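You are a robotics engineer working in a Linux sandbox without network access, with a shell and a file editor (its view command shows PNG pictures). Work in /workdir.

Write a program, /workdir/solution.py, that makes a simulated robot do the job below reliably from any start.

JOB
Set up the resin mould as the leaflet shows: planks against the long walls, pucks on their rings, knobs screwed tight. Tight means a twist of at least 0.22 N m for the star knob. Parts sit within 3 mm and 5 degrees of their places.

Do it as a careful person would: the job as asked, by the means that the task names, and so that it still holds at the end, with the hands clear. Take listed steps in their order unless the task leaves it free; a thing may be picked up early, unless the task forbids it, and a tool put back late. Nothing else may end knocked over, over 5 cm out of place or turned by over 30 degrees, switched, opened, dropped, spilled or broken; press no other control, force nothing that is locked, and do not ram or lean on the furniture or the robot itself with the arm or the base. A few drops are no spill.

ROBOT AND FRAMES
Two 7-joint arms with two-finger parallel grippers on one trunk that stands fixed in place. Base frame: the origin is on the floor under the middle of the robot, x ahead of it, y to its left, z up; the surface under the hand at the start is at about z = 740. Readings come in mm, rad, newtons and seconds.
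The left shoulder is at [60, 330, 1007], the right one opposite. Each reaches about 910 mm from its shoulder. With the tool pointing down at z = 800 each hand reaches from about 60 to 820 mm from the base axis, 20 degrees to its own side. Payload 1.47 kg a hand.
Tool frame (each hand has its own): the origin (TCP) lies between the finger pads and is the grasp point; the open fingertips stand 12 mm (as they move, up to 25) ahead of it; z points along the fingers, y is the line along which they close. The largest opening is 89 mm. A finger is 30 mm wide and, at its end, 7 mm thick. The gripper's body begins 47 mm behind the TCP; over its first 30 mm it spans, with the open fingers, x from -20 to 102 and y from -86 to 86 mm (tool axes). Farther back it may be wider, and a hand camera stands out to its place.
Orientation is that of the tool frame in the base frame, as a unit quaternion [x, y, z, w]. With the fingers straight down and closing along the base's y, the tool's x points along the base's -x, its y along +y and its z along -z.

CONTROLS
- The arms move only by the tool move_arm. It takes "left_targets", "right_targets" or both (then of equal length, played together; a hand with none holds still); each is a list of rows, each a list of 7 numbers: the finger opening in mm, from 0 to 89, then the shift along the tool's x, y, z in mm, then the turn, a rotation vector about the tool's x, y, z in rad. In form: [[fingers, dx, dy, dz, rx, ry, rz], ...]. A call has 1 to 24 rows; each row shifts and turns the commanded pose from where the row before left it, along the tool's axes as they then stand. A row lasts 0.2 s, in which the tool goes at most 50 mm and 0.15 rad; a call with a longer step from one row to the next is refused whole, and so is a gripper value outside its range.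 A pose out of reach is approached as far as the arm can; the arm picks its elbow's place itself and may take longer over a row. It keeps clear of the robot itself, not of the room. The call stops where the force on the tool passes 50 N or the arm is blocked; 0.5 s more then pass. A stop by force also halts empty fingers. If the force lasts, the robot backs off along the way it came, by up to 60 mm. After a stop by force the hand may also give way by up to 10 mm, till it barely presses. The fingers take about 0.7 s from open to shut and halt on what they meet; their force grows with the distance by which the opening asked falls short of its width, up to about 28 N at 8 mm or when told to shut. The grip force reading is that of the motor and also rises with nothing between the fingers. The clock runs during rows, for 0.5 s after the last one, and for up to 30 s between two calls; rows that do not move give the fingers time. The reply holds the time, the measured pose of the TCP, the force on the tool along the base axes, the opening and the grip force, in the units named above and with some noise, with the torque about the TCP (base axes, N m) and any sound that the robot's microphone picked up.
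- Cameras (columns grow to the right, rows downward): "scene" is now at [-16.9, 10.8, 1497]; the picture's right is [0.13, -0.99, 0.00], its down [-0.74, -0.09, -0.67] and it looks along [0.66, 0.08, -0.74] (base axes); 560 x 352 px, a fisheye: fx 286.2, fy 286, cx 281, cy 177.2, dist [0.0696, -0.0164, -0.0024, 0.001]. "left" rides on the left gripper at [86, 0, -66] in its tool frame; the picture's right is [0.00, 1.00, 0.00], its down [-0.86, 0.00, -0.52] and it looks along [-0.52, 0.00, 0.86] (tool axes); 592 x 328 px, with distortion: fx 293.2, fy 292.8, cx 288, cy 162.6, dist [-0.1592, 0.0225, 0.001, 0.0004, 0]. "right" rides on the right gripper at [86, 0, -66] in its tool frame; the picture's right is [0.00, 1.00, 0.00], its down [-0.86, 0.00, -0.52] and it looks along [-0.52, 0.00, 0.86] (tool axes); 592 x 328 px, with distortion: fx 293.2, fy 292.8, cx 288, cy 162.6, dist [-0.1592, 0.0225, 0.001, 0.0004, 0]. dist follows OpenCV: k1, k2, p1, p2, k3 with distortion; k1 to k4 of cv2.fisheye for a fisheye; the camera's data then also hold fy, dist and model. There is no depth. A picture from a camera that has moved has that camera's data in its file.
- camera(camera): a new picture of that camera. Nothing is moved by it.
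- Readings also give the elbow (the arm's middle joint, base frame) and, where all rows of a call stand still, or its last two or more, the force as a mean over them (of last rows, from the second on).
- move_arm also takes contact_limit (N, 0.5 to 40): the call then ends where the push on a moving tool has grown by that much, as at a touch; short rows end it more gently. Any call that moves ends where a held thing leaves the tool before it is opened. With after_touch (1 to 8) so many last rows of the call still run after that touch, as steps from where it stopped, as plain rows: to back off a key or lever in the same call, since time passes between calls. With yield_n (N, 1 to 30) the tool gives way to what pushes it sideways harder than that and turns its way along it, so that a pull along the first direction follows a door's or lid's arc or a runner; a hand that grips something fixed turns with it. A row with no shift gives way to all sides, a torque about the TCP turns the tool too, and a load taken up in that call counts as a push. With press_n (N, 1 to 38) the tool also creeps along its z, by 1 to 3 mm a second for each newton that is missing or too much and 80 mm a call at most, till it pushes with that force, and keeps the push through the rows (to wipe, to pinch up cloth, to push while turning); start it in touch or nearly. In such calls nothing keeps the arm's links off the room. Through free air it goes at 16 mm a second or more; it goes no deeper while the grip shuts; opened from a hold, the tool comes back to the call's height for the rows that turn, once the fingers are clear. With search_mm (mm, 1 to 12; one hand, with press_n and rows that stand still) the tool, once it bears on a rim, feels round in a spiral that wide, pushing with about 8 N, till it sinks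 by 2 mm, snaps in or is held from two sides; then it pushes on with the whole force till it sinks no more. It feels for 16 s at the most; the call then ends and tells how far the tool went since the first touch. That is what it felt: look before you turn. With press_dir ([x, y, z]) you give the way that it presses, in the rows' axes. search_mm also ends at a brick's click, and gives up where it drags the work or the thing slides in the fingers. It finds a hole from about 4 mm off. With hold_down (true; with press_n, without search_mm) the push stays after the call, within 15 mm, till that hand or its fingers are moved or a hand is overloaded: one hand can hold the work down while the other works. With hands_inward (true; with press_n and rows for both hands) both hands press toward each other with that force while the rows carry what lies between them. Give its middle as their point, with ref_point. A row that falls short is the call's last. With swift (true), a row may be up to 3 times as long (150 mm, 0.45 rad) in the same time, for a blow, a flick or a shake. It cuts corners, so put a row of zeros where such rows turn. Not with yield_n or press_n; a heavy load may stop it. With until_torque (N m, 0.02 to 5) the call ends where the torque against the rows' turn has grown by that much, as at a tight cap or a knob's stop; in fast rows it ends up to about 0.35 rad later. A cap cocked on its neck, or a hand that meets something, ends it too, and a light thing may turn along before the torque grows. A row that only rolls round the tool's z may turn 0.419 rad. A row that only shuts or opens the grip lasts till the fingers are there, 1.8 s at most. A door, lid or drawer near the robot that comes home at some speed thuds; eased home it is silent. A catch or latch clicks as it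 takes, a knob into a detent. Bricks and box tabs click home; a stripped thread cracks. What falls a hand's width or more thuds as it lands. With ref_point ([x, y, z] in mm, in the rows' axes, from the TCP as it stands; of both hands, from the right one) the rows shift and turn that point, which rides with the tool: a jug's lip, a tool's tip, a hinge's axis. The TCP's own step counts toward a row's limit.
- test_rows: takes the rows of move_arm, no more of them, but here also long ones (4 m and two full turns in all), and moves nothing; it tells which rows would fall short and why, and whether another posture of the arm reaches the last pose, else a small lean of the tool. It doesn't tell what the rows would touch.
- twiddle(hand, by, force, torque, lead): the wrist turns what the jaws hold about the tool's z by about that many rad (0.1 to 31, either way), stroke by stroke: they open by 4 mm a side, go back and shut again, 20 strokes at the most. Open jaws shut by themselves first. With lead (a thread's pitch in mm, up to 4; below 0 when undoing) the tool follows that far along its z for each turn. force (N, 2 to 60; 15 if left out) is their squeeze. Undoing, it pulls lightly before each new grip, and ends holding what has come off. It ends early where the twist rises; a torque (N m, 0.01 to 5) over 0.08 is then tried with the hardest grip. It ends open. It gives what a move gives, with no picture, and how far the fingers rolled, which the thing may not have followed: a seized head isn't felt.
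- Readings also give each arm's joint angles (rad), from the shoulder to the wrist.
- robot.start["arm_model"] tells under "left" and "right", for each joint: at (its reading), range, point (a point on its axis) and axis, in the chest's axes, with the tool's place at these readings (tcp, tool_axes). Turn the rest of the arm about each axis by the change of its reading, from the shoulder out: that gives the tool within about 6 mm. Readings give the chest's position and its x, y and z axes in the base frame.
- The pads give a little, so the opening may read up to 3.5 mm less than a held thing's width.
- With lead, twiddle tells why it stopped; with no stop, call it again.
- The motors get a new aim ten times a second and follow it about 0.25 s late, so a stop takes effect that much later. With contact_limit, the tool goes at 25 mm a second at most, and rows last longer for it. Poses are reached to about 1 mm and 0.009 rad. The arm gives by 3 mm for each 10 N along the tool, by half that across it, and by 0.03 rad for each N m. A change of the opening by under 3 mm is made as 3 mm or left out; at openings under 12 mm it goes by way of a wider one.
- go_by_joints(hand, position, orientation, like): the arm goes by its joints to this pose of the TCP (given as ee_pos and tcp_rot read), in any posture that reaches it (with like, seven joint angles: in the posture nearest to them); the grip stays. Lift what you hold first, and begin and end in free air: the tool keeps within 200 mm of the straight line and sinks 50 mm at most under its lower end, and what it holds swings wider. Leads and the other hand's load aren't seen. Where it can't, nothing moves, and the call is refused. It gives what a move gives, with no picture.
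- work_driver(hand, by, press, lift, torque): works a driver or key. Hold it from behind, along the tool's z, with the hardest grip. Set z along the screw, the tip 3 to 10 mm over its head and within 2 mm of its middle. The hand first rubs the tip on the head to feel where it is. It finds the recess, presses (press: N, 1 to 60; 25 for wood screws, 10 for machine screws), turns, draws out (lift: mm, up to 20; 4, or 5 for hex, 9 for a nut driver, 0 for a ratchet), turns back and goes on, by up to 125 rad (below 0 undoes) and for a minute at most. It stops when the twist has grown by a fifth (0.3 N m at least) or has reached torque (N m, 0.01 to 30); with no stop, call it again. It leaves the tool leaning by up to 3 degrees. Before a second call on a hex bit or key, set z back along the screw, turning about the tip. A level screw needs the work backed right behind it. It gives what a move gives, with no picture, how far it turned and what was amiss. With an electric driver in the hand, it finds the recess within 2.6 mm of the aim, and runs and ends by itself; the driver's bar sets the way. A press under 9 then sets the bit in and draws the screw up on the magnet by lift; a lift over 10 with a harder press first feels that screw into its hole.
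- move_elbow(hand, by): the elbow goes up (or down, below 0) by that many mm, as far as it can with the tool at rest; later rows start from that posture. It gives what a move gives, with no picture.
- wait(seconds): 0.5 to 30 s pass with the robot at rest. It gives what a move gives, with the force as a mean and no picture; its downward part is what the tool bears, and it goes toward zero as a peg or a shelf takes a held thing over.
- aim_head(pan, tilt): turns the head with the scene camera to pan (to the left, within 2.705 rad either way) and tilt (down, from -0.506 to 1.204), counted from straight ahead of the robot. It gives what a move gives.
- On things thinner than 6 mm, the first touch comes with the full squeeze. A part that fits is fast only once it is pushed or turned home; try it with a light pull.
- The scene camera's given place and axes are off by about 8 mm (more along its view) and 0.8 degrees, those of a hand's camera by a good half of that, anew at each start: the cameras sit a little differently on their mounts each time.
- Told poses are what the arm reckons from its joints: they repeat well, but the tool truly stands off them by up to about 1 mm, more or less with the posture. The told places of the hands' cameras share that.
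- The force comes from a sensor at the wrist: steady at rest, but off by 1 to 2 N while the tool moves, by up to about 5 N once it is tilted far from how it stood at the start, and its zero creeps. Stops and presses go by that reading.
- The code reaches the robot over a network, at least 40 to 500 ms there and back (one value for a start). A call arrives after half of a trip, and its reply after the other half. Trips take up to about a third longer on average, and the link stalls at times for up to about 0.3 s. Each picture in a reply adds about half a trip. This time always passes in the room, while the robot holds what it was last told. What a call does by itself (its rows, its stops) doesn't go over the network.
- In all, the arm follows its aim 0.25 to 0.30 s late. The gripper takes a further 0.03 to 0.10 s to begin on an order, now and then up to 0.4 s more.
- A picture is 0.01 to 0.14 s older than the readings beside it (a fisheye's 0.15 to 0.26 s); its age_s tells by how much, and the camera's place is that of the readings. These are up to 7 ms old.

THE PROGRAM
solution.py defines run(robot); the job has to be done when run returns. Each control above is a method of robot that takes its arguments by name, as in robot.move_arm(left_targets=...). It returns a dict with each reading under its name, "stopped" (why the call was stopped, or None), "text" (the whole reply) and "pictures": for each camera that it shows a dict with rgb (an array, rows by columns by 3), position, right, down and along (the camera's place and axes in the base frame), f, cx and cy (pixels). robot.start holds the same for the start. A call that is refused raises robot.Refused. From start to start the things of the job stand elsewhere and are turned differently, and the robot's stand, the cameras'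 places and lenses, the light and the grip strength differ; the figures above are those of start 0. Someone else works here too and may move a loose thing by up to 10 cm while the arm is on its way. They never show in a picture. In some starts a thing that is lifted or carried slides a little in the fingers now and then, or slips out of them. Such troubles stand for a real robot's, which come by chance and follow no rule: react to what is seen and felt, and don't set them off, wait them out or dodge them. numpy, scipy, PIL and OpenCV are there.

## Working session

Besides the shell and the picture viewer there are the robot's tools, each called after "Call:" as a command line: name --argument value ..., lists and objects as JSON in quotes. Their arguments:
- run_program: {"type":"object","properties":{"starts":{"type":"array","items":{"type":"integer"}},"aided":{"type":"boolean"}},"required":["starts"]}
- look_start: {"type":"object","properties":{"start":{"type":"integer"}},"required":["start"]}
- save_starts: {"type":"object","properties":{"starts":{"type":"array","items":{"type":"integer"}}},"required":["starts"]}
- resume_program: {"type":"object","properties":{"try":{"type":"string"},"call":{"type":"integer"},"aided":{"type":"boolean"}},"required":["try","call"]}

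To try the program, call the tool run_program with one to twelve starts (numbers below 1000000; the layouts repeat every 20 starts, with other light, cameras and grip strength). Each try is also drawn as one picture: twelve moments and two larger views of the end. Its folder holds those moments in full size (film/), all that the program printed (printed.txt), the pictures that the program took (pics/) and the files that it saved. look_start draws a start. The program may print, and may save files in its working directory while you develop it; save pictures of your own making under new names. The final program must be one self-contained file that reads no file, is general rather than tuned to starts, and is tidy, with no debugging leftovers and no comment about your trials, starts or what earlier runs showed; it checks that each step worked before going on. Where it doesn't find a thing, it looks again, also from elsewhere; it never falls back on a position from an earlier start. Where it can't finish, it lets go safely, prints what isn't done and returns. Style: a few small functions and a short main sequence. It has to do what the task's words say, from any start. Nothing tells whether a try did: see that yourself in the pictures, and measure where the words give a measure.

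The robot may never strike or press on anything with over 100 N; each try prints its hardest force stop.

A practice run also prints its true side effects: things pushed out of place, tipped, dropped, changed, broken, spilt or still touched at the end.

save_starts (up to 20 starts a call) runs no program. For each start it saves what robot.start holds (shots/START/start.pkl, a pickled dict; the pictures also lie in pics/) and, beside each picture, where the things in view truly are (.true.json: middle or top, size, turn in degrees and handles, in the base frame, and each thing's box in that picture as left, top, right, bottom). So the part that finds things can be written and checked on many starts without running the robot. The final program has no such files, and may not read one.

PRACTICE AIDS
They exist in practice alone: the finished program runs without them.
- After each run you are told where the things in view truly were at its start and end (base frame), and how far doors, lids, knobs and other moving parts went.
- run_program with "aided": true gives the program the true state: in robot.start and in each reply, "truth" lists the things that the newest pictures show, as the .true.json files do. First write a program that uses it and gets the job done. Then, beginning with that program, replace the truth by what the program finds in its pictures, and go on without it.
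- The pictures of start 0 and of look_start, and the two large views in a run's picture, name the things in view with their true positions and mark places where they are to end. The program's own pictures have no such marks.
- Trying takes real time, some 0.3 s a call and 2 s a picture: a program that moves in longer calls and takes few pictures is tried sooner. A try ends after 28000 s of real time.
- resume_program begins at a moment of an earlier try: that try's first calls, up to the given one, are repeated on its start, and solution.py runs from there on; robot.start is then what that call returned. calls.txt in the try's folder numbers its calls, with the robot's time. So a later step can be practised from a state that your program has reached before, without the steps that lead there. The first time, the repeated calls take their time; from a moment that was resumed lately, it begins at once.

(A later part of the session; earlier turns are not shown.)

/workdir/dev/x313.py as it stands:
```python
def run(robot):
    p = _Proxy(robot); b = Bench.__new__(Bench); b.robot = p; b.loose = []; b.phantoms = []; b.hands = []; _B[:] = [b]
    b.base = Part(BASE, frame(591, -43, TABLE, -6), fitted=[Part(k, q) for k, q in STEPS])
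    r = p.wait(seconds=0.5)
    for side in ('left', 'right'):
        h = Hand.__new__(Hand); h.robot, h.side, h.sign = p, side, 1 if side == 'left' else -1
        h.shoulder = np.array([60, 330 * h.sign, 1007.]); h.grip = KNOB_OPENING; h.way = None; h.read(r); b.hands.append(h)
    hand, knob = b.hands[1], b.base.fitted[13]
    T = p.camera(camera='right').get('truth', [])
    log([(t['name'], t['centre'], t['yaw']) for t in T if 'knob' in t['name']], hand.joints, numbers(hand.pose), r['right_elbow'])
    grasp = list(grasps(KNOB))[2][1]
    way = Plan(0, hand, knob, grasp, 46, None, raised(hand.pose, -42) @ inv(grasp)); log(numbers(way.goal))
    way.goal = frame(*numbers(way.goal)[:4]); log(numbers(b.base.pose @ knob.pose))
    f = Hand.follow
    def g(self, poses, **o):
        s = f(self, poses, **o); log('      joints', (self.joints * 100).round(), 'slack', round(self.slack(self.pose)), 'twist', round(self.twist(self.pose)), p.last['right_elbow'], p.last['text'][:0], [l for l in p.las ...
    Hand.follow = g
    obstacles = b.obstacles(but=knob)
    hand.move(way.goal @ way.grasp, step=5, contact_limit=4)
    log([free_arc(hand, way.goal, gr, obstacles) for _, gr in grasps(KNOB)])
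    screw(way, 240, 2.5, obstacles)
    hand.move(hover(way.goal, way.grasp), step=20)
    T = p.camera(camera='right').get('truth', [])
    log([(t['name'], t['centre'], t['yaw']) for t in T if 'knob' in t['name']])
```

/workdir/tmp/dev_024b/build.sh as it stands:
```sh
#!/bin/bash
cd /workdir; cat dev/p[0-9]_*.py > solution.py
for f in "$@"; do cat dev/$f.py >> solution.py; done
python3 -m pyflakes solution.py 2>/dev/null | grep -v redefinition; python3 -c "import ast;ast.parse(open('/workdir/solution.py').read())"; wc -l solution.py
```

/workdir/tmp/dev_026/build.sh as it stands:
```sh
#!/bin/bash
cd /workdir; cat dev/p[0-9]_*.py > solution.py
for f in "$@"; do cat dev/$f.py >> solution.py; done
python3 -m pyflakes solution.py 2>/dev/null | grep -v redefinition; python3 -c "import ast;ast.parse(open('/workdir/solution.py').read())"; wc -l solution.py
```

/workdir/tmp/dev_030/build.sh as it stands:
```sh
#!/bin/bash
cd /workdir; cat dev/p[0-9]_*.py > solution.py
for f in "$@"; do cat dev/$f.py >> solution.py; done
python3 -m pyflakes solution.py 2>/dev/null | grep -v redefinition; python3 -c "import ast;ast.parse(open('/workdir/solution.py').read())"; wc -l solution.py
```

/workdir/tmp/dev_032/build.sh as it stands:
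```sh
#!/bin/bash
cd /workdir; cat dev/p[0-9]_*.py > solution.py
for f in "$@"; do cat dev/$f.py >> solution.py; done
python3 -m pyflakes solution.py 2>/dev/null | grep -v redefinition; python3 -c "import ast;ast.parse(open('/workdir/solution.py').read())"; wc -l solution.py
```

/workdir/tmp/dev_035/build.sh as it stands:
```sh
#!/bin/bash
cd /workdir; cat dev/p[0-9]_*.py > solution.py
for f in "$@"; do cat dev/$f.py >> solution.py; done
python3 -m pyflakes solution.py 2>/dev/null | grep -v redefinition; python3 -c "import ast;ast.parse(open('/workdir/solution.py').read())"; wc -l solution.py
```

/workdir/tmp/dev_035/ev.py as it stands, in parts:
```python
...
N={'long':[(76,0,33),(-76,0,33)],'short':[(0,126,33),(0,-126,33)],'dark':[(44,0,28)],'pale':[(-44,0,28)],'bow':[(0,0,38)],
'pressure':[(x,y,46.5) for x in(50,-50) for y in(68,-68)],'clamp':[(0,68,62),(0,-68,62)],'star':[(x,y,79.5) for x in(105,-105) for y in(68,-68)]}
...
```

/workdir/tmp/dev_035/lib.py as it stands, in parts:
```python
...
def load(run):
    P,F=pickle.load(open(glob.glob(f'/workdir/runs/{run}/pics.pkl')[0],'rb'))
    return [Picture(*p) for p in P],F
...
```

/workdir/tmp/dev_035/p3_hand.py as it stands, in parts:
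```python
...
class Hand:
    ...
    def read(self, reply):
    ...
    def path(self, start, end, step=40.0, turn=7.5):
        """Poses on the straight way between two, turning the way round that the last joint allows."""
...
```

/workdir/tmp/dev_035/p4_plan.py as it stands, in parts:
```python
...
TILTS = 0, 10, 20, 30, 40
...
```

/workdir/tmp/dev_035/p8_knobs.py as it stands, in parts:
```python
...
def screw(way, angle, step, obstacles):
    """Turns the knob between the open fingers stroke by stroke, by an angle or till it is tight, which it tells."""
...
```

```bash
cd /workdir; cut -c1-230 runs/036_start313/log.txt; cat runs/036_start313/calls.txt | tail -28 | awk '{printf "%s:%s:%s ", $1,$2,substr($4,1,4)}'
```

```text
[('star knob', [687.0, -122.0, 819.0], 74.0), ('star knob', [700.0, 14.0, 819.0], 155.0), ('star knob', [478.0, -101.0, 820.0], -146.0)] [ 0.1  0.8  0.5  1.4 -0.5  0.8  0.1] [695.6   9.  885.3  33.6 -20.   -0. ] [293.9, -279.2, 11
[701.9  13.2 809.1  33.6   0.   -0. ]
[702.5  13.7 809.   -6.    0.    0. ]
  3 r 9 [ 98.6  62.6 103.3  39.6 -20.   -0. ] err [-0.8  0.2  0.4  0.   0.  -0. ] F [0.  0.  0.4] T [-4.  0.  1.] w 46.0  
      joints [ 12.  83.  50. 140. -50.  67.  17.] slack 46 twist 6 [302.9, -276.0, 1171.0]  ["right joints allow a turn about the tool's z of: [3.491, -3.491]"]
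[(5, -5), (-65, 55), (-80, 65), (-80, 70), (5, -5)]
  4 r 2 [ 94.9  59.6 103.9  39.6 -30.   -0. ] err [ 0.4 -0.1 -0.2 -0.2 -0.2 -0. ] F [-0.4 -0.3  0.2] T [ 1. -6.  1.] w 46.0  
      joints [  8.  75.  46. 162. -57.  34.  26.] slack 8 twist 5 [291.9, -286.8, 1189.0]  ["right joints allow a turn about the tool's z of: [3.84, -3.665]"]
  5 r 3 [106.4  55.3 103.9  99.6 -30.    0. ] err [-0.1  0.8 -0.2  0.1 -0.   0.2] F [0.  0.6 0.9] T [-16.  -2.   1.] w 46.0  
      joints [ -17.  120.  102.  108.  -48.  103. -111.] slack 33 twist 66 [346.0, -334.0, 1087.0]  ["right joints allow a turn about the tool's z of: [4.538, -2.094]"]
  6 r 1 [106.3  56.1 103.7  99.7 -30.    0.2] err [-1.  -0.3  0.3 -0.  -0.   0.2] F [-2.5 -0.1  1.4] T [-7.  2.  0.] w 32.0  
      joints [ -17.  120.  102.  108.  -48.  103. -111.] slack 33 twist 66 [345.8, -334.0, 1088.2]  ["right joints allow a turn about the tool's z of: [4.538, -2.094]"]
  9 r 57 [ 96.2  75.7 103.5 -40.3 -30.    0.4] err [-2.2 -0.1 -0.1  0.  -0.1 -0.1] F [-3.7  2.2 -0.2] T [-6.  3. 17.] w 32.0  
      joints [ 71. 104. -10.  90. -47. 118. 164.] slack 15 twist -75 [276.1, -153.1, 1110.2]  ["right joints allow a turn about the tool's z of: [1.571, -4.887]"]
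  10 r 1 [ 94.   75.6 103.4 -40.3 -30.1   0.3] err [ 0.1 -0.1  0.2 -0.1  0.   0. ] F [-0.1  0.1  0. ] T [-2. -3.  2.] w 46.4  
      joints [ 71. 104. -10.  90. -47. 118. 164.] slack 15 twist -76 [276.1, -153.1, 1110.2]  ["right joints allow a turn about the tool's z of: [1.571, -4.887]"]
turned 140 of 140 False
  11 r 6 [102.2  55.4 103.9  79.6 -30.    0. ] err [ 1.2 -1.3  0.3 -0.2 -0.   0.3] F [-0.5  0.3  0.7] T [-9. -7. -3.] w 46.4  
      joints [-23. 104.  92. 139. -48.  70. -71.] slack 47 twist 46 [330.9, -351.0, 1128.1]  ["right joints allow a turn about the tool's z of: [4.363, -2.618]"]
  12 r 1 [103.4  54.1 104.2  79.4 -30.    0.3] err [-2.1 -0.  -0.4  0.1  0.   0.1] F [-3.5  0.1  1.1] T [-2. 19. -1.] w 32.0  
      joints [-23. 104.  92. 139. -48.  70. -72.] slack 47 twist 46 [331.1, -352.0, 1128.0]  ["right joints allow a turn about the tool's z of: [4.363, -2.618]"]
  13 r 40 [ 91.8  72.8 103.5 -20.4 -30.    0.5] err [  9.1 -18.6   0.3  98.7   0.   -0.1] F [-0.1  1.   0.6] T [ -7.   3. -10.] w 32.0 stopped in row 2 (right h 
      joints [-23. 103.  91. 141. -48.  68. -69.] slack 44 twist 45 [330.0, -351.1, 1130.9]  ["right joints allow a turn about the tool's z of: [4.363, -2.618]", 'stopped in row 2 (right hand): the torque grew by the amount asked;
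  14 r 1 [100.6  54.2 103.8  77.1 -30.    0.4] err [ 0.2  0.   0.   0.7 -0.  -0. ] F [0.  0.5 0.6] T [-18.  -5.  20.] w 32.0  
      joints [-23. 102.  90. 141. -48.  67. -68.] slack 44 twist 44 [329.1, -351.1, 1131.9]  ["right joints allow a turn about the tool's z of: [4.363, -2.618]"]
  15 r 1 [100.5  54.3 103.8  76.6 -30.    0.3] err [ 0.1  0.   0.1 -0.2 -0.   0. ] F [-1.5 -0.6  1.2] T [  0. -12.  17.] w 32.0  
      joints [-23. 101.  90. 143. -48.  65. -65.] slack 41 twist 43 [328.1, -351.0, 1135.2]  ["right joints allow a turn about the tool's z of: [4.363, -2.618]"]
  16 r 1 [100.3  54.4 103.9  75.2 -30.    0.4] err [-0.  -0.   0.  -0.  -0.1 -0. ] F [0.6 0.7 0.6] T [-7.  2. 15.] w 32.0  
      joints [-23. 100.  88. 144. -48.  63. -62.] slack 39 twist 42 [327.0, -350.0, 1137.0]  ["right joints allow a turn about the tool's z of: [4.363, -2.618]"]
  17 r 1 [100.   54.5 103.9  74.  -30.1   0.4] err [ 0.1 -0.1  0.  -0.   0.1  0.1] F [ 0.2 -0.2  0.7] T [ 0. 10. 19.] w 32.0  
      joints [-22.  99.  88. 145. -48.  62. -60.] slack 38 twist 41 [326.0, -349.2, 1139.0]  ["right joints allow a turn about the tool's z of: [4.363, -2.793]"]
  18 r 1 [ 99.8  54.5 103.9  72.8 -30.1   0.4] err [-0.   0.1 -0.1  0.1 -0.1 -0. ] F [0.1 0.  0.6] T [-9.  0. 20.] w 32.0  
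      joints [-22.  98.  87. 147. -48.  60. -57.] slack 36 twist 39 [325.0, -349.0, 1141.0]  ["right joints allow a turn about the tool's z of: [4.363, -2.793]"]
  19 r 1 [ 99.5  54.6 103.8  71.7 -30.1   0.4] err [-0.  -0.   0.  -0.1 -0.1  0. ] F [-1.  -0.7  1.2] T [-1.  3. 22.] w 32.0  
      joints [-22.  97.  86. 148. -48.  58. -55.] slack 34 twist 38 [324.0, -348.1, 1144.0]  ["right joints allow a turn about the tool's z of: [4.363, -2.793]"]
  20 r 1 [ 99.2  54.7 103.8  70.4 -30.2   0.4] err [0.  0.1 0.  0.2 0.  0. ] F [-0.4 -1.   0.6] T [-2.  2. 27.] w 32.0  
      joints [-21.  96.  85. 149. -49.  57. -52.] slack 33 twist 37 [322.9, -347.0, 1146.0]  ["right joints allow a turn about the tool's z of: [4.363, -2.793]"]
  21 r 1 [ 99.   54.9 103.8  69.4 -30.1   0.4] err [-0.1  0.1  0.2  0.2 -0.1 -0. ] F [-0.8 -0.6  0.5] T [ 4. -3. 23.] w 32.0  
      joints [-21.  96.  84. 150. -49.  56. -50.] slack 31 twist 36 [321.9, -346.0, 1148.1]  ["right joints allow a turn about the tool's z of: [4.189, -2.793]"]
  22 r 1 [ 98.6  55.1 104.   68.4 -30.2   0.4] err [-0.  -0.   0.   0.2  0.   0. ] F [-0.7 -0.6  0.9] T [17. -6. 26.] w 32.0  
      joints [-20.  95.  83. 150. -49.  55. -48.] slack 30 twist 35 [321.0, -345.3, 1150.2]  ["right joints allow a turn about the tool's z of: [4.189, -2.793]"]
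  23 r 1 [ 98.3  55.1 104.   67.3 -30.2   0.4] err [-0.  -0.2 -0.3 -0.3 -0.  -0. ] F [0.  0.  0.4] T [-14. -10.  35.] w 32.0  
      joints [-20.  94.  82. 152. -49.  53. -44.] slack 28 twist 33 [319.9, -343.0, 1152.1]  ["right joints allow a turn about the tool's z of: [4.189, -2.967]"]
  24 r 1 [ 98.3  55.  103.7  67.1 -30.2   0.4] err [-0.1 -0.  -0.1 -0.4  0.1  0. ] F [-0.2 -0.1  0.2] T [-2. -3.  0.] w 46.4  
      joints [-19.  93.  81. 152. -49.  52. -43.] slack 27 twist 33 [319.0, -342.1, 1153.1]  ["right joints allow a turn about the tool's z of: [4.189, -2.967]"]
turned 13 of 100 True
  25 r 3 [ 99.6  56.1 145.9  67.1 -30.    0. ] err [-0.6  0.   0.1 -0.4  0.1  0.1] F [-0.4 -0.2  0.6] T [-4. -5. -1.] w 46.4  
      joints [-20.  87.  84. 149. -46.  60. -44.] slack 38 twist 33 [309.0, -341.1, 1169.0]  ["right joints allow a turn about the tool's z of: [4.189, -2.967]"]
[('star knob', [688.0, -122.0, 819.0], 74.0), ('star knob', [701.0, 14.0, 819.0], 1.0), ('star knob', [479.0, -101.0, 820.0], -146.0)]
720:1175.5:wait 721:1175.6:came 722:1176.7:wait 723:1176.8:came 724:1179.2:move 725:1180.4:move 726:1181.6:move 727:1182.6:move 728:1188.0:move 729:1193.4:move 730:1195.7:move 731:1197.6:move 732:1199.7:move 733:1200.7:move 734:1201.6:move 735:1202.4:move 736:1203.2:move 737:1204.0:move 738:1204.8:move 739:1205.5:move 740:1206.3:move 741:1207.1:move 742:1207.9:move 743:1208.7:move 744:1209.4:move 745:1210.4:move 746:1211.6:move 747:1211.7:came 
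```

```bash
cd /workdir; python3 - <<'EOF'
s=open('dev/x313.py').read()
s=s.replace("    screw(way, 240","    global TILTS; TILTS = 0, 10, 20\n    screw(way, 240")
s=s.replace(""", p.last['text'][:0], [l for l in p.last['text'].split('\\n') if ':' not in l[:25]])""",""", [l for l in p.last['text'].split('\\n') if ':' not in l[:25]][1:])""")
open('dev/x313.py','w').write(s)
EOF
dev/build.sh dbg x313
```

```text
1687 solution.py
```

Call:
resume_program --try "035_start313" --call 721 --aided true

```text
start 313: the program ran to its end; ended at 1216 s after 29 calls; force stops 0; side effects: none; picture: runs/037_start313/film.png
truly, at the start (base frame, mm): long mould wall middle [694.0, 158.0, 761.0], turned 2.0 degrees; short mould wall middle [643.0, -421.0, 761.0], turned 22.0 degrees; clamp bar middle [575.0, -255.0, 747.0], turned -5.0 degrees; long mould wall middle [571.0, 211.0, 761.0], turned 3.0 degrees; short mould wall middle [473.0, -524.0, 761.0], turned -59.0 degrees; clamp bar middle [622.0, -318.0, 747.0], turned 180.0 degrees; pale oak plank middle [604.0, 279.0, 750.0], turned -6.0 degrees; dark oak plank middle [583.0, 366.0, 750.0], turned 177.0 degrees; bow tie middle [367.0, -456.0, 748.0], turned 61.0 degrees; pressure puck middle [410.0, 155.0, 748.0], turned -54.0 degrees; pressure puck middle [422.0, -54.0, 748.0], turned -74.0 degrees; pressure puck middle [419.0, 36.0, 748.0], turned -141.0 degrees; pressure puck middle [370.0, -45.0, 748.0], turned 0.0 degrees; star knob middle [407.0, -119.0, 750.0], turned -76.0 degrees; star knob middle [383.0, -181.0, 750.0], turned -65.0 degrees; star knob middle [402.0, -256.0, 750.0], turned -95.0 degrees
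truly, at the end (base frame, mm): long mould wall middle [666.0, -51.0, 773.0], turned 84.0 degrees; short mould wall middle [603.0, 82.0, 773.0], turned -6.0 degrees; clamp bar middle [597.0, 24.0, 802.0], turned -5.0 degrees; long mould wall middle [514.0, -36.0, 773.0], turned -96.0 degrees; short mould wall middle [577.0, -169.0, 773.0], turned -6.0 degrees; clamp bar middle [584.0, -110.0, 802.0], turned 174.0 degrees; pale oak plank middle [546.0, -40.0, 768.0], turned -96.0 degrees; dark oak plank middle [634.0, -49.0, 768.0], turned 84.0 degrees; bow tie middle [591.0, -44.0, 778.0], turned 84.0 degrees; pressure puck middle [534.0, -106.0, 786.0], turned -109.0 degrees; pressure puck middle [633.0, -116.0, 786.0], turned -88.0 degrees; pressure puck middle [547.0, 29.0, 786.0], turned 50.0 degrees; star knob middle [687.0, -122.0, 819.0], turned 74.0 degrees; star knob middle [701.0, 14.0, 819.0], turned -2.0 degrees; star knob middle [478.0, -101.0, 820.0], turned -146.0 degrees; star knob middle [492.0, 35.0, 820.0], turned -86.0 degrees
```

```bash
cd /workdir; cut -c1-300 runs/037_start313/log.txt | tail -n +5; cat runs/037_start313/calls.txt | tail -28 | awk '{printf "%s:%s:%s ", $1,$2,substr($4,1,4)}'
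```

```text
      joints [ 12.  83.  50. 140. -50.  67.  17.] slack 46 twist 5 [303.0, -275.9, 1171.0] []
[(5, -5), (-65, 55), (-80, 65), (-80, 70), (5, -5)]
  4 r 1 [ 98.5  62.6 103.3  39.6 -20.   -0. ] err [ 0.4 -0.2 -0.6  0.   0.  -0. ] F [ 0.  -0.1  0. ] T [-2. -1.  2.] w 46.0  
      joints [ 12.  83.  50. 140. -50.  67.  17.] slack 46 twist 6 [303.1, -276.2, 1170.0] []
  5 r 3 [105.5  60.  103.3  99.6 -20.    0. ] err [ 0.6 -0.9  0.1  0.3 -0.1  0.2] F [ 0.   0.  -0.2] T [-3. -2.  1.] w 46.0  
      joints [  -0.  114.   83.   96.  -45.  113. -108.] slack 20 twist 66 [341.1, -292.1, 1097.1] []
  6 r 1 [106.1  59.1 103.4  99.9 -20.1   0.2] err [-1.6  0.4  0.4 -0.2 -0.1  0.3] F [-3.2 -0.8  1. ] T [-1.  2.  1.] w 32.0  
      joints [  -0.  114.   83.   96.  -44.  113. -108.] slack 20 twist 66 [341.0, -292.0, 1098.0] []
  9 r 57 [ 99.   73.3 103.3 -40.3 -20.2   0.5] err [-2.4 -0.4  0.1  0.6  0.  -0.1] F [-3.8  2.2  0.9] T [-9. 21. 17.] w 32.0  
      joints [ 59. 105.   4.  84. -41. 122. 154.] slack 11 twist -75 [292.0, -173.1, 1107.2] []
  10 r 1 [ 96.6  72.9 103.4 -39.8 -20.2   0.4] err [ 0.1 -0.1  0.1  0.   0.   0. ] F [ 0.1 -0.1  0. ] T [-2. -1.  1.] w 46.4  
      joints [ 59. 105.   4.  84. -41. 122. 154.] slack 11 twist -75 [292.0, -173.1, 1107.2] []
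turned 139 of 140 False
  11 r 6 [103.   60.  103.3  80.2 -20.    0. ] err [ 2.5 -1.2  0.5 -0.4 -0.1 -0.4] F [-0.1 -0.1  0.4] T [-3. -2.  1.] w 46.4  
      joints [ -4. 100.  75. 121. -44.  88. -68.] slack 48 twist 46 [329.0, -305.0, 1131.9] []
  12 r 1 [103.   60.  103.8  79.7 -20.1  -0.4] err [-0.  -0.8  0.1  0.  -0.   0. ] F [ 0.  -0.3  0.4] T [1. 0. 1.] w 46.4  
      joints [ -4. 100.  75. 123. -44.  88. -68.] slack 50 twist 46 [328.0, -305.9, 1134.1] []
  13 r 1 [103.   59.2 103.9  79.7 -20.1  -0.4] err [-1.1  0.4  0.1  0.1  0.   0.1] F [-3.1 -1.3  0.7] T [ 5. -3.  1.] w 32.0  
      joints [ -4. 100.  76. 123. -44.  88. -68.] slack 50 twist 46 [328.0, -305.9, 1134.1] []
  14 r 41 [ 97.   71.3 103.7 -20.7 -20.1  -0.3] err [  4.4 -11.6   0.3  97.6  -0.   -0.1] F [-2.8 -1.9  1.3] T [12. -1. -9.] w 32.0 stopped in row 3 (right h 
      joints [ -4.  98.  74. 125. -44.  85. -62.] slack 54 twist 43 [326.0, -306.1, 1137.9] ['stopped in row 3 (right hand): the torque grew by the amount asked; the commanded pose is now the measured one']
  15 r 1 [101.3  59.7 104.   75.8 -20.1  -0.3] err [ 0.2  0.   0.   0.9 -0.   0. ] F [-0.6  0.1  0.5] T [-7. -4. 17.] w 32.0  
      joints [ -4.  98.  74. 125. -44.  85. -62.] slack 54 twist 43 [326.0, -306.1, 1137.9] []
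  16 r 1 [101.3  59.8 104.   75.5 -20.1  -0.3] err [ 0.1 -0.2 -0.2 -0.1  0.  -0. ] F [-0.1 -1.   0.4] T [30. -2. 15.] w 32.0  
      joints [ -4.  97.  73. 126. -44.  83. -59.] slack 56 twist 42 [325.2, -304.9, 1139.9] []
  17 r 1 [101.2  59.7 103.8  74.2 -20.1  -0.3] err [-0.   0.   0.  -0.1  0.  -0. ] F [-1.2 -1.9  0.8] T [17.  0. 15.] w 32.0  
      joints [ -4.  96.  72. 128. -44.  82. -56.] slack 57 twist 40 [324.0, -305.0, 1142.0] []
  18 r 1 [101.   59.8 103.8  72.9 -20.1  -0.4] err [-0.   0.   0.  -0.1 -0.1 -0. ] F [-1.4 -2.   0.7] T [ 9.  7. 27.] w 32.0  
      joints [ -4.  96.  72. 129. -44.  81. -54.] slack 59 twist 39 [323.0, -305.0, 1144.1] []
  19 r 1 [100.7  59.8 103.8  71.7 -20.2  -0.4] err [ 0.1 -0.1  0.   0.   0.  -0. ] F [-0.1 -0.8  0.8] T [ 2.  7. 25.] w 32.0  
      joints [ -3.  95.  71. 130. -44.  80. -52.] slack 60 twist 38 [322.0, -304.0, 1145.0] []
  20 r 1 [100.6  59.8 103.8  70.5 -20.2  -0.4] err [-0.2  0.1  0.   0.3 -0.   0. ] F [ 0.2 -0.4  1. ] T [-1.  7. 27.] w 32.0  
      joints [ -3.  94.  70. 130. -44.  79. -50.] slack 61 twist 37 [322.0, -304.0, 1147.0] []
  21 r 1 [100.3  60.  103.8  69.6 -20.2  -0.4] err [-0.1 -0.   0.   0.   0.  -0. ] F [ 1.  -0.1  0.6] T [ 4.  4. 29.] w 32.0  
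      joints [ -2.  94.  69. 131. -44.  78. -47.] slack 59 twist 36 [321.0, -303.1, 1148.0] []
  22 r 1 [100.1  60.1 103.8  68.4 -20.2  -0.5] err [ 0.1 -0.1  0.   0.1 -0.   0. ] F [ 0.2 -0.6  0.8] T [13. -1. 30.] w 32.0  
      joints [ -2.  93.  69. 132. -44.  77. -45.] slack 58 twist 35 [319.9, -302.1, 1149.0] []
  23 r 1 [100.   60.1 103.8  67.3 -20.2  -0.4] err [-0.1 -0.   0.   0.   0.  -0. ] F [-1.2 -1.1  1.6] T [-6.  7. 26.] w 32.0  
      joints [ -2.  92.  68. 133. -45.  76. -42.] slack 57 twist 33 [319.2, -302.0, 1150.7] []
  24 r 1 [ 99.8  60.2 103.8  66.1 -20.2  -0.5] err [ 0.  -0.  -0.1 -0.1  0.  -0. ] F [0.4 0.7 0.9] T [-18.   4.  30.] w 32.0  
      joints [ -1.  92.  67. 133. -45.  76. -40.] slack 56 twist 32 [317.9, -301.1, 1152.0] []
  25 r 1 [ 99.7  60.3 103.7  64.8 -20.2  -0.5] err [ 0.  -0.   0.  -0.  -0.   0.1] F [0.8 0.4 0.8] T [-8. -6. 33.] w 32.0  
      joints [ -1.  91.  66. 134. -45.  75. -37.] slack 55 twist 31 [317.2, -299.8, 1154.0] []
  26 r 1 [ 99.6  60.4 103.7  63.6 -20.2  -0.4] err [-0.1 -0.   0.   0.   0.  -0. ] F [ 1.1 -0.9  0.4] T [ 5.  5. 35.] w 32.0  
      joints [ -0.  91.  65. 135. -45.  74. -35.] slack 54 twist 30 [315.9, -298.8, 1154.7] []
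  27 r 1 [ 99.5  60.3 103.7  63.6 -20.2  -0.5] err [-0.   0.1  0.  -0.4  0.1 -0. ] F [-0.2  0.1  0.4] T [-6. -4.  0.] w 46.4  
      joints [  0.  90.  65. 135. -45.  74. -34.] slack 54 twist 29 [316.0, -298.0, 1155.8] []
turned 16 of 101 True
  28 r 3 [101.   60.7 145.3  63.9 -20.    0. ] err [-0.4  0.5  0.1 -0.5  0.1  0.3] F [ 0.1 -0.1  0.6] T [-2.  2.  2.] w 46.4  
      joints [ -0.  87.  68. 129. -41.  84. -36.] slack 59 twist 29 [309.9, -298.0, 1166.1] []
[('star knob', [687.0, -122.0, 819.0], 74.0), ('star knob', [701.0, 14.0, 819.0], -2.0), ('star knob', [478.0, -101.0, 820.0], -146.0), ('star knob', [492.0, 35.0, 820.0], -86.0)]
723:1176.8:came 724:1179.2:move 725:1180.2:move 726:1181.4:move 727:1182.6:move 728:1188.0:move 729:1193.3:move 730:1196.1:move 731:1197.5:move 732:1200.1:move 733:1201.6:move 734:1203.1:move 735:1204.2:move 736:1205.0:move 737:1205.8:move 738:1206.5:move 739:1207.3:move 740:1208.1:move 741:1208.9:move 742:1209.7:move 743:1210.4:move 744:1211.2:move 745:1212.0:move 746:1212.8:move 747:1213.6:move 748:1214.6:move 749:1215.7:move 750:1215.8:came 
```

```bash
cd /workdir; python3 - <<'EOF'
s=open('dev/x313.py').read()
s=s.replace("    global TILTS; TILTS = 0, 10, 20\n","    global TILTS, swing; TILTS = 0, 10, 20; sw = swing\n    swing = lambda *a, **o: (sw(*a, **o)[0], 'until_torque' in o)\n")
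open('dev/x313.py','w').write(s)
EOF
dev/build.sh dbg x313
```

```text
1688 solution.py
```

Call:
resume_program --try "035_start313" --call 721 --aided true

```text
start 313: the program ran to its end; ended at 1219 s after 35 calls; force stops 0; side effects: none; picture: runs/038_start313/film.png
truly, at the start (base frame, mm): long mould wall middle [694.0, 158.0, 761.0], turned 2.0 degrees; short mould wall middle [643.0, -421.0, 761.0], turned 22.0 degrees; clamp bar middle [575.0, -255.0, 747.0], turned -5.0 degrees; long mould wall middle [571.0, 211.0, 761.0], turned 3.0 degrees; short mould wall middle [473.0, -524.0, 761.0], turned -59.0 degrees; clamp bar middle [622.0, -318.0, 747.0], turned 180.0 degrees; pale oak plank middle [604.0, 279.0, 750.0], turned -6.0 degrees; dark oak plank middle [583.0, 366.0, 750.0], turned 177.0 degrees; bow tie middle [367.0, -456.0, 748.0], turned 61.0 degrees; pressure puck middle [410.0, 155.0, 748.0], turned -54.0 degrees; pressure puck middle [422.0, -54.0, 748.0], turned -74.0 degrees; pressure puck middle [419.0, 36.0, 748.0], turned -141.0 degrees; pressure puck middle [370.0, -45.0, 748.0], turned 0.0 degrees; star knob middle [407.0, -119.0, 750.0], turned -76.0 degrees; star knob middle [383.0, -181.0, 750.0], turned -65.0 degrees; star knob middle [402.0, -256.0, 750.0], turned -95.0 degrees
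truly, at the end (base frame, mm): long mould wall middle [664.0, -55.0, 773.0], turned 83.0 degrees; short mould wall middle [605.0, 79.0, 773.0], turned -7.0 degrees; clamp bar middle [597.0, 21.0, 802.0], turned -7.0 degrees; long mould wall middle [512.0, -36.0, 773.0], turned -97.0 degrees; short mould wall middle [572.0, -171.0, 773.0], turned -7.0 degrees; clamp bar middle [581.0, -112.0, 802.0], turned 173.0 degrees; pale oak plank middle [545.0, -41.0, 768.0], turned -97.0 degrees; dark oak plank middle [632.0, -52.0, 768.0], turned 83.0 degrees; bow tie middle [589.0, -46.0, 778.0], turned 83.0 degrees; pressure puck middle [630.0, -119.0, 786.0], turned -90.0 degrees; pressure puck middle [547.0, 28.0, 786.0], turned 49.0 degrees; star knob middle [684.0, -126.0, 819.0], turned 73.0 degrees; star knob middle [701.0, 9.0, 819.0], turned -4.0 degrees; star knob middle [476.0, -100.0, 820.0], turned -147.0 degrees; star knob middle [493.0, 35.0, 820.0], turned -87.0 degrees; mould base middle [588.0, -46.0, 780.0], turned -97.0 degrees
```

```bash
cd /workdir; cut -c1-330 runs/038_start313/log.txt | tail -n +13; cat runs/038_start313/calls.txt | tail -28 | awk '{printf "%s:%s:%s ", $1,$2,substr($4,1,4)}'
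```

```text
  9 r 57 [ 99.5  73.1 102.1 -40.2 -20.    0.2] err [-0.4  0.5  0.1  0.3  0.2 -0. ] F [-5.6 -1.4 -1.5] T [17. 16. 13.] w 32.0  
      joints [ 58. 108.   6.  78. -41. 125. 153.] slack 7 twist -75 [295.1, -171.9, 1098.1] []
  10 r 1 [ 99.2  73.8 102.2 -41.1 -19.8   0.1] err [-0.  0.  0. -0.  0. -0.] F [-5.6 -0.6 -1.8] T [ 6.  7. 17.] w 32.0  
      joints [ 58. 110.   5.  74. -41. 127. 155.] slack 5 twist -76 [296.1, -170.0, 1092.1] []
  11 r 1 [ 99.3  73.9 102.2 -42.4 -19.8   0.1] err [ 0.2  0.   0.  -0.2 -0.  -0.1] F [-7.6 -2.6 -0.6] T [23. 11. 11.] w 32.0  
      joints [ 59. 113.   5.  70. -40. 130. 156.] slack 2 twist -77 [297.0, -169.0, 1086.0] []
  12 r 1 [ 99.6  74.  102.2 -43.7 -19.8  -0. ] err [ 0.2 -0.3  0.2  0.   0.1  0. ] F [-5.9 -1.  -1.9] T [-15.   8.  15.] w 32.0  
      joints [ 59. 115.   4.  65. -40. 132. 157.] slack 0 twist -78 [297.9, -166.9, 1078.0] []
  13 r 1 [ 99.9  73.8 102.4 -44.9 -19.8   0. ] err [ 0.4  0.1  0.  -0.1  0.  -0. ] F [-6.2 -1.5 -1.6] T [-11.  13.  17.] w 32.0  
      joints [ 60. 118.   4.  59. -39. 136. 158.] slack -2 twist -80 [300.0, -164.8, 1068.1] []
  14 r 1 [100.4  74.  102.4 -46.2 -19.8  -0. ] err [ 0.1  0.  -0.3  0.  -0.   0.1] F [-1.7  1.  -2.9] T [-24.   8.  21.] w 32.0  
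      joints [ 60. 122.   3.  52. -38. 139. 159.] slack -4 twist -81 [301.0, -163.3, 1058.1] []
  15 r 1 [100.6  74.1 102.1 -47.4 -19.8   0.1] err [ 0.7 -1.   0.   0.1  0.3 -0.1] F [ 2.7  2.9 -4.2] T [-10.  28.  21.] w 32.0  
      joints [ 61. 133.   3.  33. -37. 148. 157.] slack -6 twist -82 [302.8, -159.9, 1026.9] []
  16 r 1 [101.3  73.1 102.1 -48.5 -19.6   0. ] err [-0.1  0.   0.   0.9 -0.   0.2] F [-0.2  0.  -5. ] T [22. 22. 21.] w 32.0  
      joints [ 60. 130.   3.  37. -37. 146. 159.] slack -5 twist -82 [303.0, -160.1, 1034.1] []
  17 r 1 [101.3  73.2 102.1 -48.8 -19.6   0.2] err [-0.4 -1.3  0.2  0.1 -0.1  0.1] F [5.6 3.2 0.3] T [ 9. 23. 26.] w 32.0  
      joints [ 61. 129.   2.  39. -36. 146. 161.] slack -6 twist -83 [303.1, -161.0, 1038.0] []
  18 r 1 [101.   72.  102.3 -49.9 -19.7   0.3] err [-0.2 -0.2  0.   1.  -0.  -0.1] F [4.9 2.8 0.1] T [-6. 24. 23.] w 32.0  
      joints [ 61. 129.   2.  39. -36. 146. 161.] slack -6 twist -83 [303.1, -161.0, 1038.0] []
  19 r 1 [100.9  71.9 102.3 -50.1 -19.7   0.3] err [-0.7 -0.8 -0.2  0.2 -0.   0.2] F [ 5.7  3.1 -0.7] T [-1. 28. 30.] w 32.0  
      joints [ 61. 127.  -2.  44. -33. 144. 162.] slack -6 twist -84 [301.9, -160.8, 1044.8] []
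  20 r 1 [100.3  71.1 102.1 -51.1 -19.7   0.4] err [-0.7 -1.6  0.3 -0.  -0.1  0.1] F [4.9 1.9 0. ] T [ 9. 29. 25.] w 32.0  
      joints [ 62. 127.  -8.  43. -27. 145. 163.] slack -6 twist -86 [302.0, -160.0, 1042.9] []
  21 r 1 [ 99.6  69.7 102.4 -52.3 -19.8   0.5] err [-0.1 -0.1  0.   1.1 -0.1 -0.1] F [4.8 2.3 0.3] T [-11.  40.  20.] w 32.0  
      joints [ 62. 127.  -8.  43. -27. 145. 163.] slack -6 twist -86 [302.0, -160.0, 1042.9] []
  22 r 1 [ 99.5  69.7 102.4 -52.4 -19.8   0.5] err [-0.8 -1.  -0.1  0.3 -0.1  0.1] F [6.2 2.6 0.1] T [-16.  36.  31.] w 32.0  
      joints [ 63. 127.  -8.  43. -27. 145. 165.] slack -6 twist -87 [301.9, -159.9, 1044.0] []
  23 r 1 [ 98.8  68.8 102.3 -53.4 -19.9   0.5] err [-0.2 -0.3  0.   0.9  0.   0. ] F [ 4.9  2.2 -0.2] T [-4. 25. 23.] w 32.0  
      joints [ 63. 127.  -8.  43. -27. 145. 165.] slack -6 twist -87 [301.9, -159.9, 1044.0] []
  24 r 1 [ 98.6  68.6 102.3 -53.6 -19.9   0.6] err [-0.5 -0.8  0.   0.2  0.2  0.2] F [6.1 2.6 0.2] T [-3. 24. 23.] w 32.0  
      joints [ 63. 130. -10.  38. -25. 148. 166.] slack -6 twist -88 [302.9, -160.0, 1036.0] []
  25 r 1 [ 98.1  67.8 102.3 -53.4 -19.7   0.8] err [ 0.  -0.1  0.3  0.   0.   0. ] F [0.4 0.1 0. ] T [-3.  3. -1.] w 46.4  
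      joints [ 63. 130. -10.  38. -25. 148. 166.] slack -6 twist -88 [303.0, -161.0, 1036.0] []
turned 153 of 140 False
  26 r 6 [101.3  60.5 103.3  66.7 -20.    0. ] err [-0.4  2.1  1.7 -0.9 -0.1 -0.1] F [-0.3 -0.2  0.3] T [-1. -4.  0.] w 46.4  
      joints [  4.  90.  60. 132. -36.  75. -44.] slack 58 twist 32 [314.9, -289.8, 1154.7] []
  27 r 1 [100.9  62.6 105.   65.8 -20.1  -0.1] err [ 2.2 -1.4  0.3  0.5 -0.2 -0.5] F [ 2.8 -0.6  0.5] T [ 2. -6.  8.] w 32.4  
      joints [  4.  90.  60. 132. -36.  74. -45.] slack 58 twist 33 [315.0, -291.0, 1156.0] []
  28 r 35 [ 98.   68.3 105.  -20.7 -20.3  -0.6] err [ 5.  -7.2  0.3 85.7 -0.  -0. ] F [-0.9 -1.1  0.9] T [ 3. -8. -6.] w 32.4 stopped in row 2 (right h 
      joints [  4.  89.  58. 133. -36.  74. -42.] slack 56 twist 31 [313.9, -290.0, 1157.1] ['stopped in row 2 (right hand): the torque grew by the amount asked; the commanded pose is now the measured one']
  29 r 1 [102.8  61.1 105.3  63.8 -20.3  -0.6] err [ 0.1 -0.   0.   1.   0.1  0.1] F [ 0.  -0.9  0.8] T [10.  5. 18.] w 32.4  
      joints [  4.  89.  58. 133. -36.  74. -42.] slack 57 twist 31 [313.9, -290.0, 1157.1] []
  30 r 1 [102.8  61.1 105.3  63.7 -20.2  -0.6] err [ 0.1  0.1  0.   0.   0.1 -0.2] F [ 0.2 -1.1  1. ] T [19.  0. 27.] w 32.4  
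      joints [  5.  88.  57. 133. -36.  73. -40.] slack 56 twist 30 [313.0, -289.2, 1158.0] []
  31 r 1 [102.8  61.2 105.3  62.5 -20.1  -0.7] err [ 0.1 -0.   0.  -0.  -0.1  0.1] F [-0.2 -2.   1.6] T [16. 12. 29.] w 32.4  
      joints [  6.  88.  56. 134. -36.  72. -37.] slack 55 twist 29 [312.2, -287.9, 1158.9] []
  32 r 1 [102.8  61.2 105.3  61.3 -20.2  -0.6] err [ 0.  -0.   0.   0.2 -0.2 -0. ] F [1.4 0.8 0.3] T [-19. -16.  43.] w 32.4  
      joints [  6.  87.  56. 135. -36.  72. -35.] slack 54 twist 28 [311.1, -286.8, 1160.9] []
  33 r 1 [102.9  61.2 105.3  61.4 -20.3  -0.7] err [-0.2  0.3 -0.1 -0.8  0.1 -0.1] F [-0.1 -0.4  0.3] T [ 2. -1.  2.] w 46.4  
      joints [  7.  87.  55. 135. -36.  71. -33.] slack 53 twist 27 [311.0, -286.0, 1161.0] []
turned 5 of 87 True
  34 r 3 [100.7  60.8 145.3  61.8 -20.   -0. ] err [-0.3 -0.4 -0.3 -0.2 -0.2  0.2] F [-0.3  0.   0.2] T [-3. -4.  1.] w 46.4  
      joints [  4.  83.  59. 132. -32.  80. -37.] slack 62 twist 28 [303.0, -289.8, 1173.9] []
[('star knob', [684.0, -126.0, 819.0], 73.0), ('star knob', [701.0, 9.0, 819.0], -4.0), ('star knob', [476.0, -100.0, 820.0], -147.0), ('star knob', [493.0, 35.0, 820.0], -87.0)]
729:1193.6:move 730:1196.0:move 731:1196.8:move 732:1197.6:move 733:1198.4:move 734:1199.2:move 735:1199.9:move 736:1200.7:move 737:1201.5:move 738:1202.3:move 739:1203.1:move 740:1203.8:move 741:1204.6:move 742:1205.4:move 743:1206.2:move 744:1207.0:move 745:1207.7:move 746:1209.1:move 747:1211.3:move 748:1212.5:move 749:1213.5:move 750:1214.2:move 751:1215.0:move 752:1215.8:move 753:1216.6:move 754:1217.6:move 755:1218.8:move 756:1218.8:came 
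```

```bash
cd /workdir; cat > tmp/pk.py <<'EOF'
import pickle,glob,sys,numpy as np
sys.path.insert(0,'dev')
from ev import N
np.set_printoptions(suppress=True,precision=1)
def rel(L):
    W=[t for t in L if 'wall' in t['name'] and abs(t['centre'][2]-773)<2]
    if len(W)<4: return None
    L=[t for t in L if t['name'].split()[0] in N]
    c=np.mean([t['centre'][:2] for t in W],0); a=np.radians(-6)
    for it in range(4):
        R=np.array([[np.cos(a),-np.sin(a)],[np.sin(a),np.cos(a)]]); A=[];B=[];out={}
        for t in L:
            k=t['name'].split()[0]; p=(np.array(t['centre'][:2])-c)@R; q=min(N[k],key=lambda q:np.hypot(*(p-q[:2])))
            e=np.r_[p-q[:2],t['centre'][2]-740-q[2]]
            if np.linalg.norm(e)<8: out[k,q[:2]]=e
            if k in('long','short','star') and np.linalg.norm(e)<8: A+=[[1,0,-q[1]],[0,1,q[0]]];B+=list(e[:2])
        d=np.linalg.lstsq(np.array(A,float),np.array(B),rcond=None)[0]; c=c+R@d[:2]; a+=d[2]
    return out
if __name__=='__main__':
  rows=[]
  for f in sorted(glob.glob('runs/03[2-4]*/truth.pkl')):
    T=pickle.load(open(f,'rb')); H={}
    for n,L in T:
        o=rel(L)
        if not o: continue
        stage=sum(k[0]=='clamp' for k in o)+sum(k[0]=='star' for k in o)
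        for k,e in o.items():
            if k[0]=='pressure': H.setdefault(k[1],[]).append((n,stage,e[:2]))
    for q,h in H.items():
        st=lambda lo,hi:[e for n,s,e in h if lo<=s<=hi]
        a,b,c=st(0,0),st(2,2),[e for n,s,e in h[-3:]]
        if a and b:
            a,b,c=np.mean(a[:3],0),np.mean(b[:3],0),np.mean(c,0); rows.append((a,b,c))
            if np.linalg.norm(c)>1.6: print(f.split('/')[1],q,'placed',a,'bars on',b,'end',c)
  R=np.array(rows); print(len(R),'mean',R.mean(0).tolist(),'rms',np.sqrt((R**2).sum(2).mean(0)))
  print('max',np.linalg.norm(R,axis=2).max(0))
EOF
python3 tmp/pk.py
```

```text
032_start163 (50, -68) placed [0.2 0.9] bars on [0.1 1.8] end [-0.3  1.9]
032_start173 (-50, -68) placed [-1.8  0. ] bars on [-1.8  0. ] end [-1.7  0.2]
033_start175 (50, -68) placed [-0.7  0.5] bars on [0.2 0.6] end [0.9 1.9]
033_start175 (-50, -68) placed [0.7 0.3] bars on [0.6 1.3] end [1.4 1.5]
033_start177 (50, -68) placed [-0.5  2.1] bars on [-0.5  2.1] end [-0.7  1.6]
033_start179 (-50, 68) placed [-1.3 -0.1] bars on [-1.1 -1.8] end [-1.7 -2.2]
033_start181 (-50, 68) placed [-1.8 -0.1] bars on [-1.7 -1.1] end [-1.1 -1.3]
034_start182 (50, 68) placed [ 0.3 -1.6] bars on [ 0.3 -1.6] end [ 0.9 -2.3]
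034_start184 (-50, 68) placed [-1.8  1.5] bars on [-0.8  1.6] end [-0.9  1.6]
034_start187 (-50, -68) placed [-0.9  1. ] bars on [-0.9  1. ] end [-1.8  1. ]
034_start188 (-50, 68) placed [ 0.3 -0.5] bars on [-0.6 -1.6] end [-1.3 -1.3]
034_start190 (-50, -68) placed [-1.8  0. ] bars on [-1.8  0. ] end [-1.8 -0.3]
128 mean [[-0.5674300937492365, 0.10084719441397616], [-0.46429917780596724, 0.22053916581044736], [-0.3158248040986515, 0.17300814945118048]] rms [1.  1.1 1. ]
max [2.4 2.4 2.8]
```

```bash
cd /workdir; cat > tmp/pk2.py <<'EOF'
exec(open('tmp/pk.py').read().split("if __name__")[0])
import re
rows=[]
for f in sorted(glob.glob('runs/03[0-4]*/truth.pkl')):
    T=pickle.load(open(f,'rb')); H={}
    for n,L in T:
        o=rel(L)
        if not o: continue
        stage=sum(k[0]=='clamp' for k in o)+sum(k[0]=='star' for k in o)
        for k,e in o.items():
            if k[0]=='pressure' and stage==0: H.setdefault(k[1],[]).append(e[:2])
    log=open(f.replace('truth.pkl','log.txt')).read()
    S={}
    for m in re.finditer(r'STEP (\d+) puck \[ *(-?\d+)\. +(-?\d+)\.\](.*?)(?=STEP)',log,re.S):
        c=re.findall(r'check puck \[(.*?)\]',m[4]); w=re.findall(r'way (\w+) cost \S+ grasp \[(.*?)\] goal \[(.*?)\]',m[4])
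        if c and w: S[int(m[2]),int(m[3])]=(np.array(c[-1].split(),float)[:2],w[-1][0],np.array(w[-1][1].split(),float),np.array(w[-1][2].split(),float))
    for q,h in H.items():
        if q in S: rows.append((q,np.mean(h[-2:],0),*S[q],f.split('/')[1]))
t=np.array([r[1] for r in rows]); s=np.array([r[2] for r in rows])
print(len(rows),'true mean',t.mean(0).round(2).tolist(),'sd',t.std(0).round(2).tolist(),'seen mean',s.mean(0).round(2).tolist(),'sd',s.std(0).round(2).tolist(),'diff sd',(t-s).std(0).round(2).tolist(),'corr',[round(np.corrcoef(t[:,i],s[:,i])[0,1],2) for i in (0,1)])
for key,name in ((lambda r:r[0],'place'),(lambda r:r[3],'hand'),(lambda r:r[4][4],'tilt'),(lambda r:round(r[4][0]/3),'off'),(lambda r:round(r[5][3]/60),'yaw')):
    for v in sorted(set(map(key,rows))):
        I=[i for i,r in enumerate(rows) if key(r)==v]; print(name,v,len(I),'true',t[I].mean(0).round(2).tolist(),t[I].std(0).round(2).tolist(),'seen',s[I].mean(0).round(2).tolist())
for r in rows:
    if np.linalg.norm(r[1])>1.5 or np.linalg.norm(r[2])>1.3: print(r[-1],r[0],'true',r[1],'seen',r[2],r[3],r[4][[0,4]],r[5][3])
EOF
python3 tmp/pk2.py
```

```text
212 true mean [-0.54, 0.08] sd [0.6, 0.6] seen mean [0.29, 0.2] sd [0.41, 0.42] diff sd [0.51, 0.46] corr [np.float64(0.54), np.float64(0.64)]
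place (-50, -68) 53 true [-0.85, 0.12] [0.52, 0.53] seen [0.15, 0.16]
place (-50, 68) 53 true [-0.54, 0.16] [0.68, 0.64] seen [0.24, 0.22]
place (50, -68) 53 true [-0.56, 0.09] [0.55, 0.63] seen [0.38, 0.23]
place (50, 68) 53 true [-0.21, -0.03] [0.42, 0.58] seen [0.38, 0.21]
hand left 110 true [-0.48, 0.06] [0.59, 0.62] seen [0.2, 0.23]
hand right 102 true [-0.6, 0.11] [0.6, 0.57] seen [0.39, 0.17]
tilt -20.0 9 true [-0.33, 0.07] [0.44, 0.6] seen [0.03, 0.39]
tilt -10.0 22 true [-0.29, -0.05] [0.48, 0.6] seen [0.11, 0.15]
tilt 0.0 181 true [-0.58, 0.1] [0.61, 0.6] seen [0.32, 0.2]
off -3 9 true [-0.33, 0.07] [0.44, 0.6] seen [0.03, 0.39]
off -1 22 true [-0.29, -0.05] [0.48, 0.6] seen [0.11, 0.15]
off 0 181 true [-0.58, 0.1] [0.61, 0.6] seen [0.32, 0.2]
yaw 0 212 true [-0.54, 0.08] [0.6, 0.6] seen [0.29, 0.2]
030_start83 (50, 68) true [0.1 0.8] seen [0.9 1.1] left [ -3.5 -10. ] -0.0
030_start83 (-50, -68) true [-0.3  0.7] seen [1.  1.2] left [0. 0.] -0.0
030_start87 (-50, -68) true [-1.8  0. ] seen [0.  0.4] left [0. 0.] 0.0
030_start88 (-50, 68) true [-1.3  0.9] seen [0.2 0.6] left [0. 0.] -0.0
031_start101 (50, -68) true [-1.5  1.1] seen [-0.3  1.3] right [0. 0.] 0.0
031_start121 (-50, 68) true [-0.4  1.7] seen [0.5 1.2] left [0. 0.] -0.0
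031_start131 (-50, -68) true [-1.8 -0.1] seen [-0.4 -0.1] right [0. 0.] -0.0
032_start142 (-50, -68) true [-0.4  1. ] seen [1.1 0.9] left [0. 0.] 0.0
032_start164 (-50, -68) true [-1.6  0.1] seen [-0.1 -0.1] right [0. 0.] -0.0
032_start165 (50, -68) true [-1.   1.3] seen [0.2 0.9] right [0. 0.] 0.0
032_start166 (-50, -68) true [-1.4 -0.9] seen [-0.2 -0.4] left [0. 0.] 0.0
032_start168 (-50, 68) true [-1.6 -0.4] seen [-0.1 -0.4] left [0. 0.] -0.0
032_start173 (-50, -68) true [-1.8  0. ] seen [-0.5  0.3] right [0. 0.] -0.0
033_start172 (-50, -68) true [-1.7  0.2] seen [-0.1 -0.1] left [0. 0.] -0.0
033_start174 (50, 68) true [0.2 0.8] seen [1.  0.9] right [0. 0.] 0.0
033_start175 (-50, -68) true [0.7 0.3] seen [1.2 0.6] right [0. 0.] 0.0
033_start177 (50, -68) true [-0.5  2.1] seen [0.2 1.4] right [0. 0.] -0.0
033_start177 (-50, 68) true [-1.3  0.8] seen [-0.4  0.4] left [0. 0.] -0.0
033_start181 (-50, 68) true [-1.8 -0.1] seen [-0.4  0.5] left [0. 0.] -0.0
034_start180 (50, 68) true [0.3 1. ] seen [0.9 1.1] right [0. 0.] -0.0
034_start182 (50, 68) true [ 0.3 -1.6] seen [ 0.3 -1.2] left [ -3.5 -10. ] 0.0
034_start184 (-50, 68) true [-1.8  1.5] seen [-0.1  1.3] left [0. 0.] 0.0
034_start184 (-50, -68) true [-1.6 -0.9] seen [ 0.1 -0.6] right [0. 0.] 0.0
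034_start189 (50, -68) true [-1.2 -1. ] seen [ 0.1 -0.2] right [0. 0.] -0.0
034_start190 (-50, 68) true [-1.3  0.8] seen [-0.2  0.2] right [0. 0.] 0.0
034_start190 (-50, -68) true [-1.8  0. ] seen [-0.6 -0.1] right [0. 0.] 0.0
034_start191 (-50, -68) true [-1.6 -0.8] seen [-0.3 -0.3] right [0. 0.] 0.0
```

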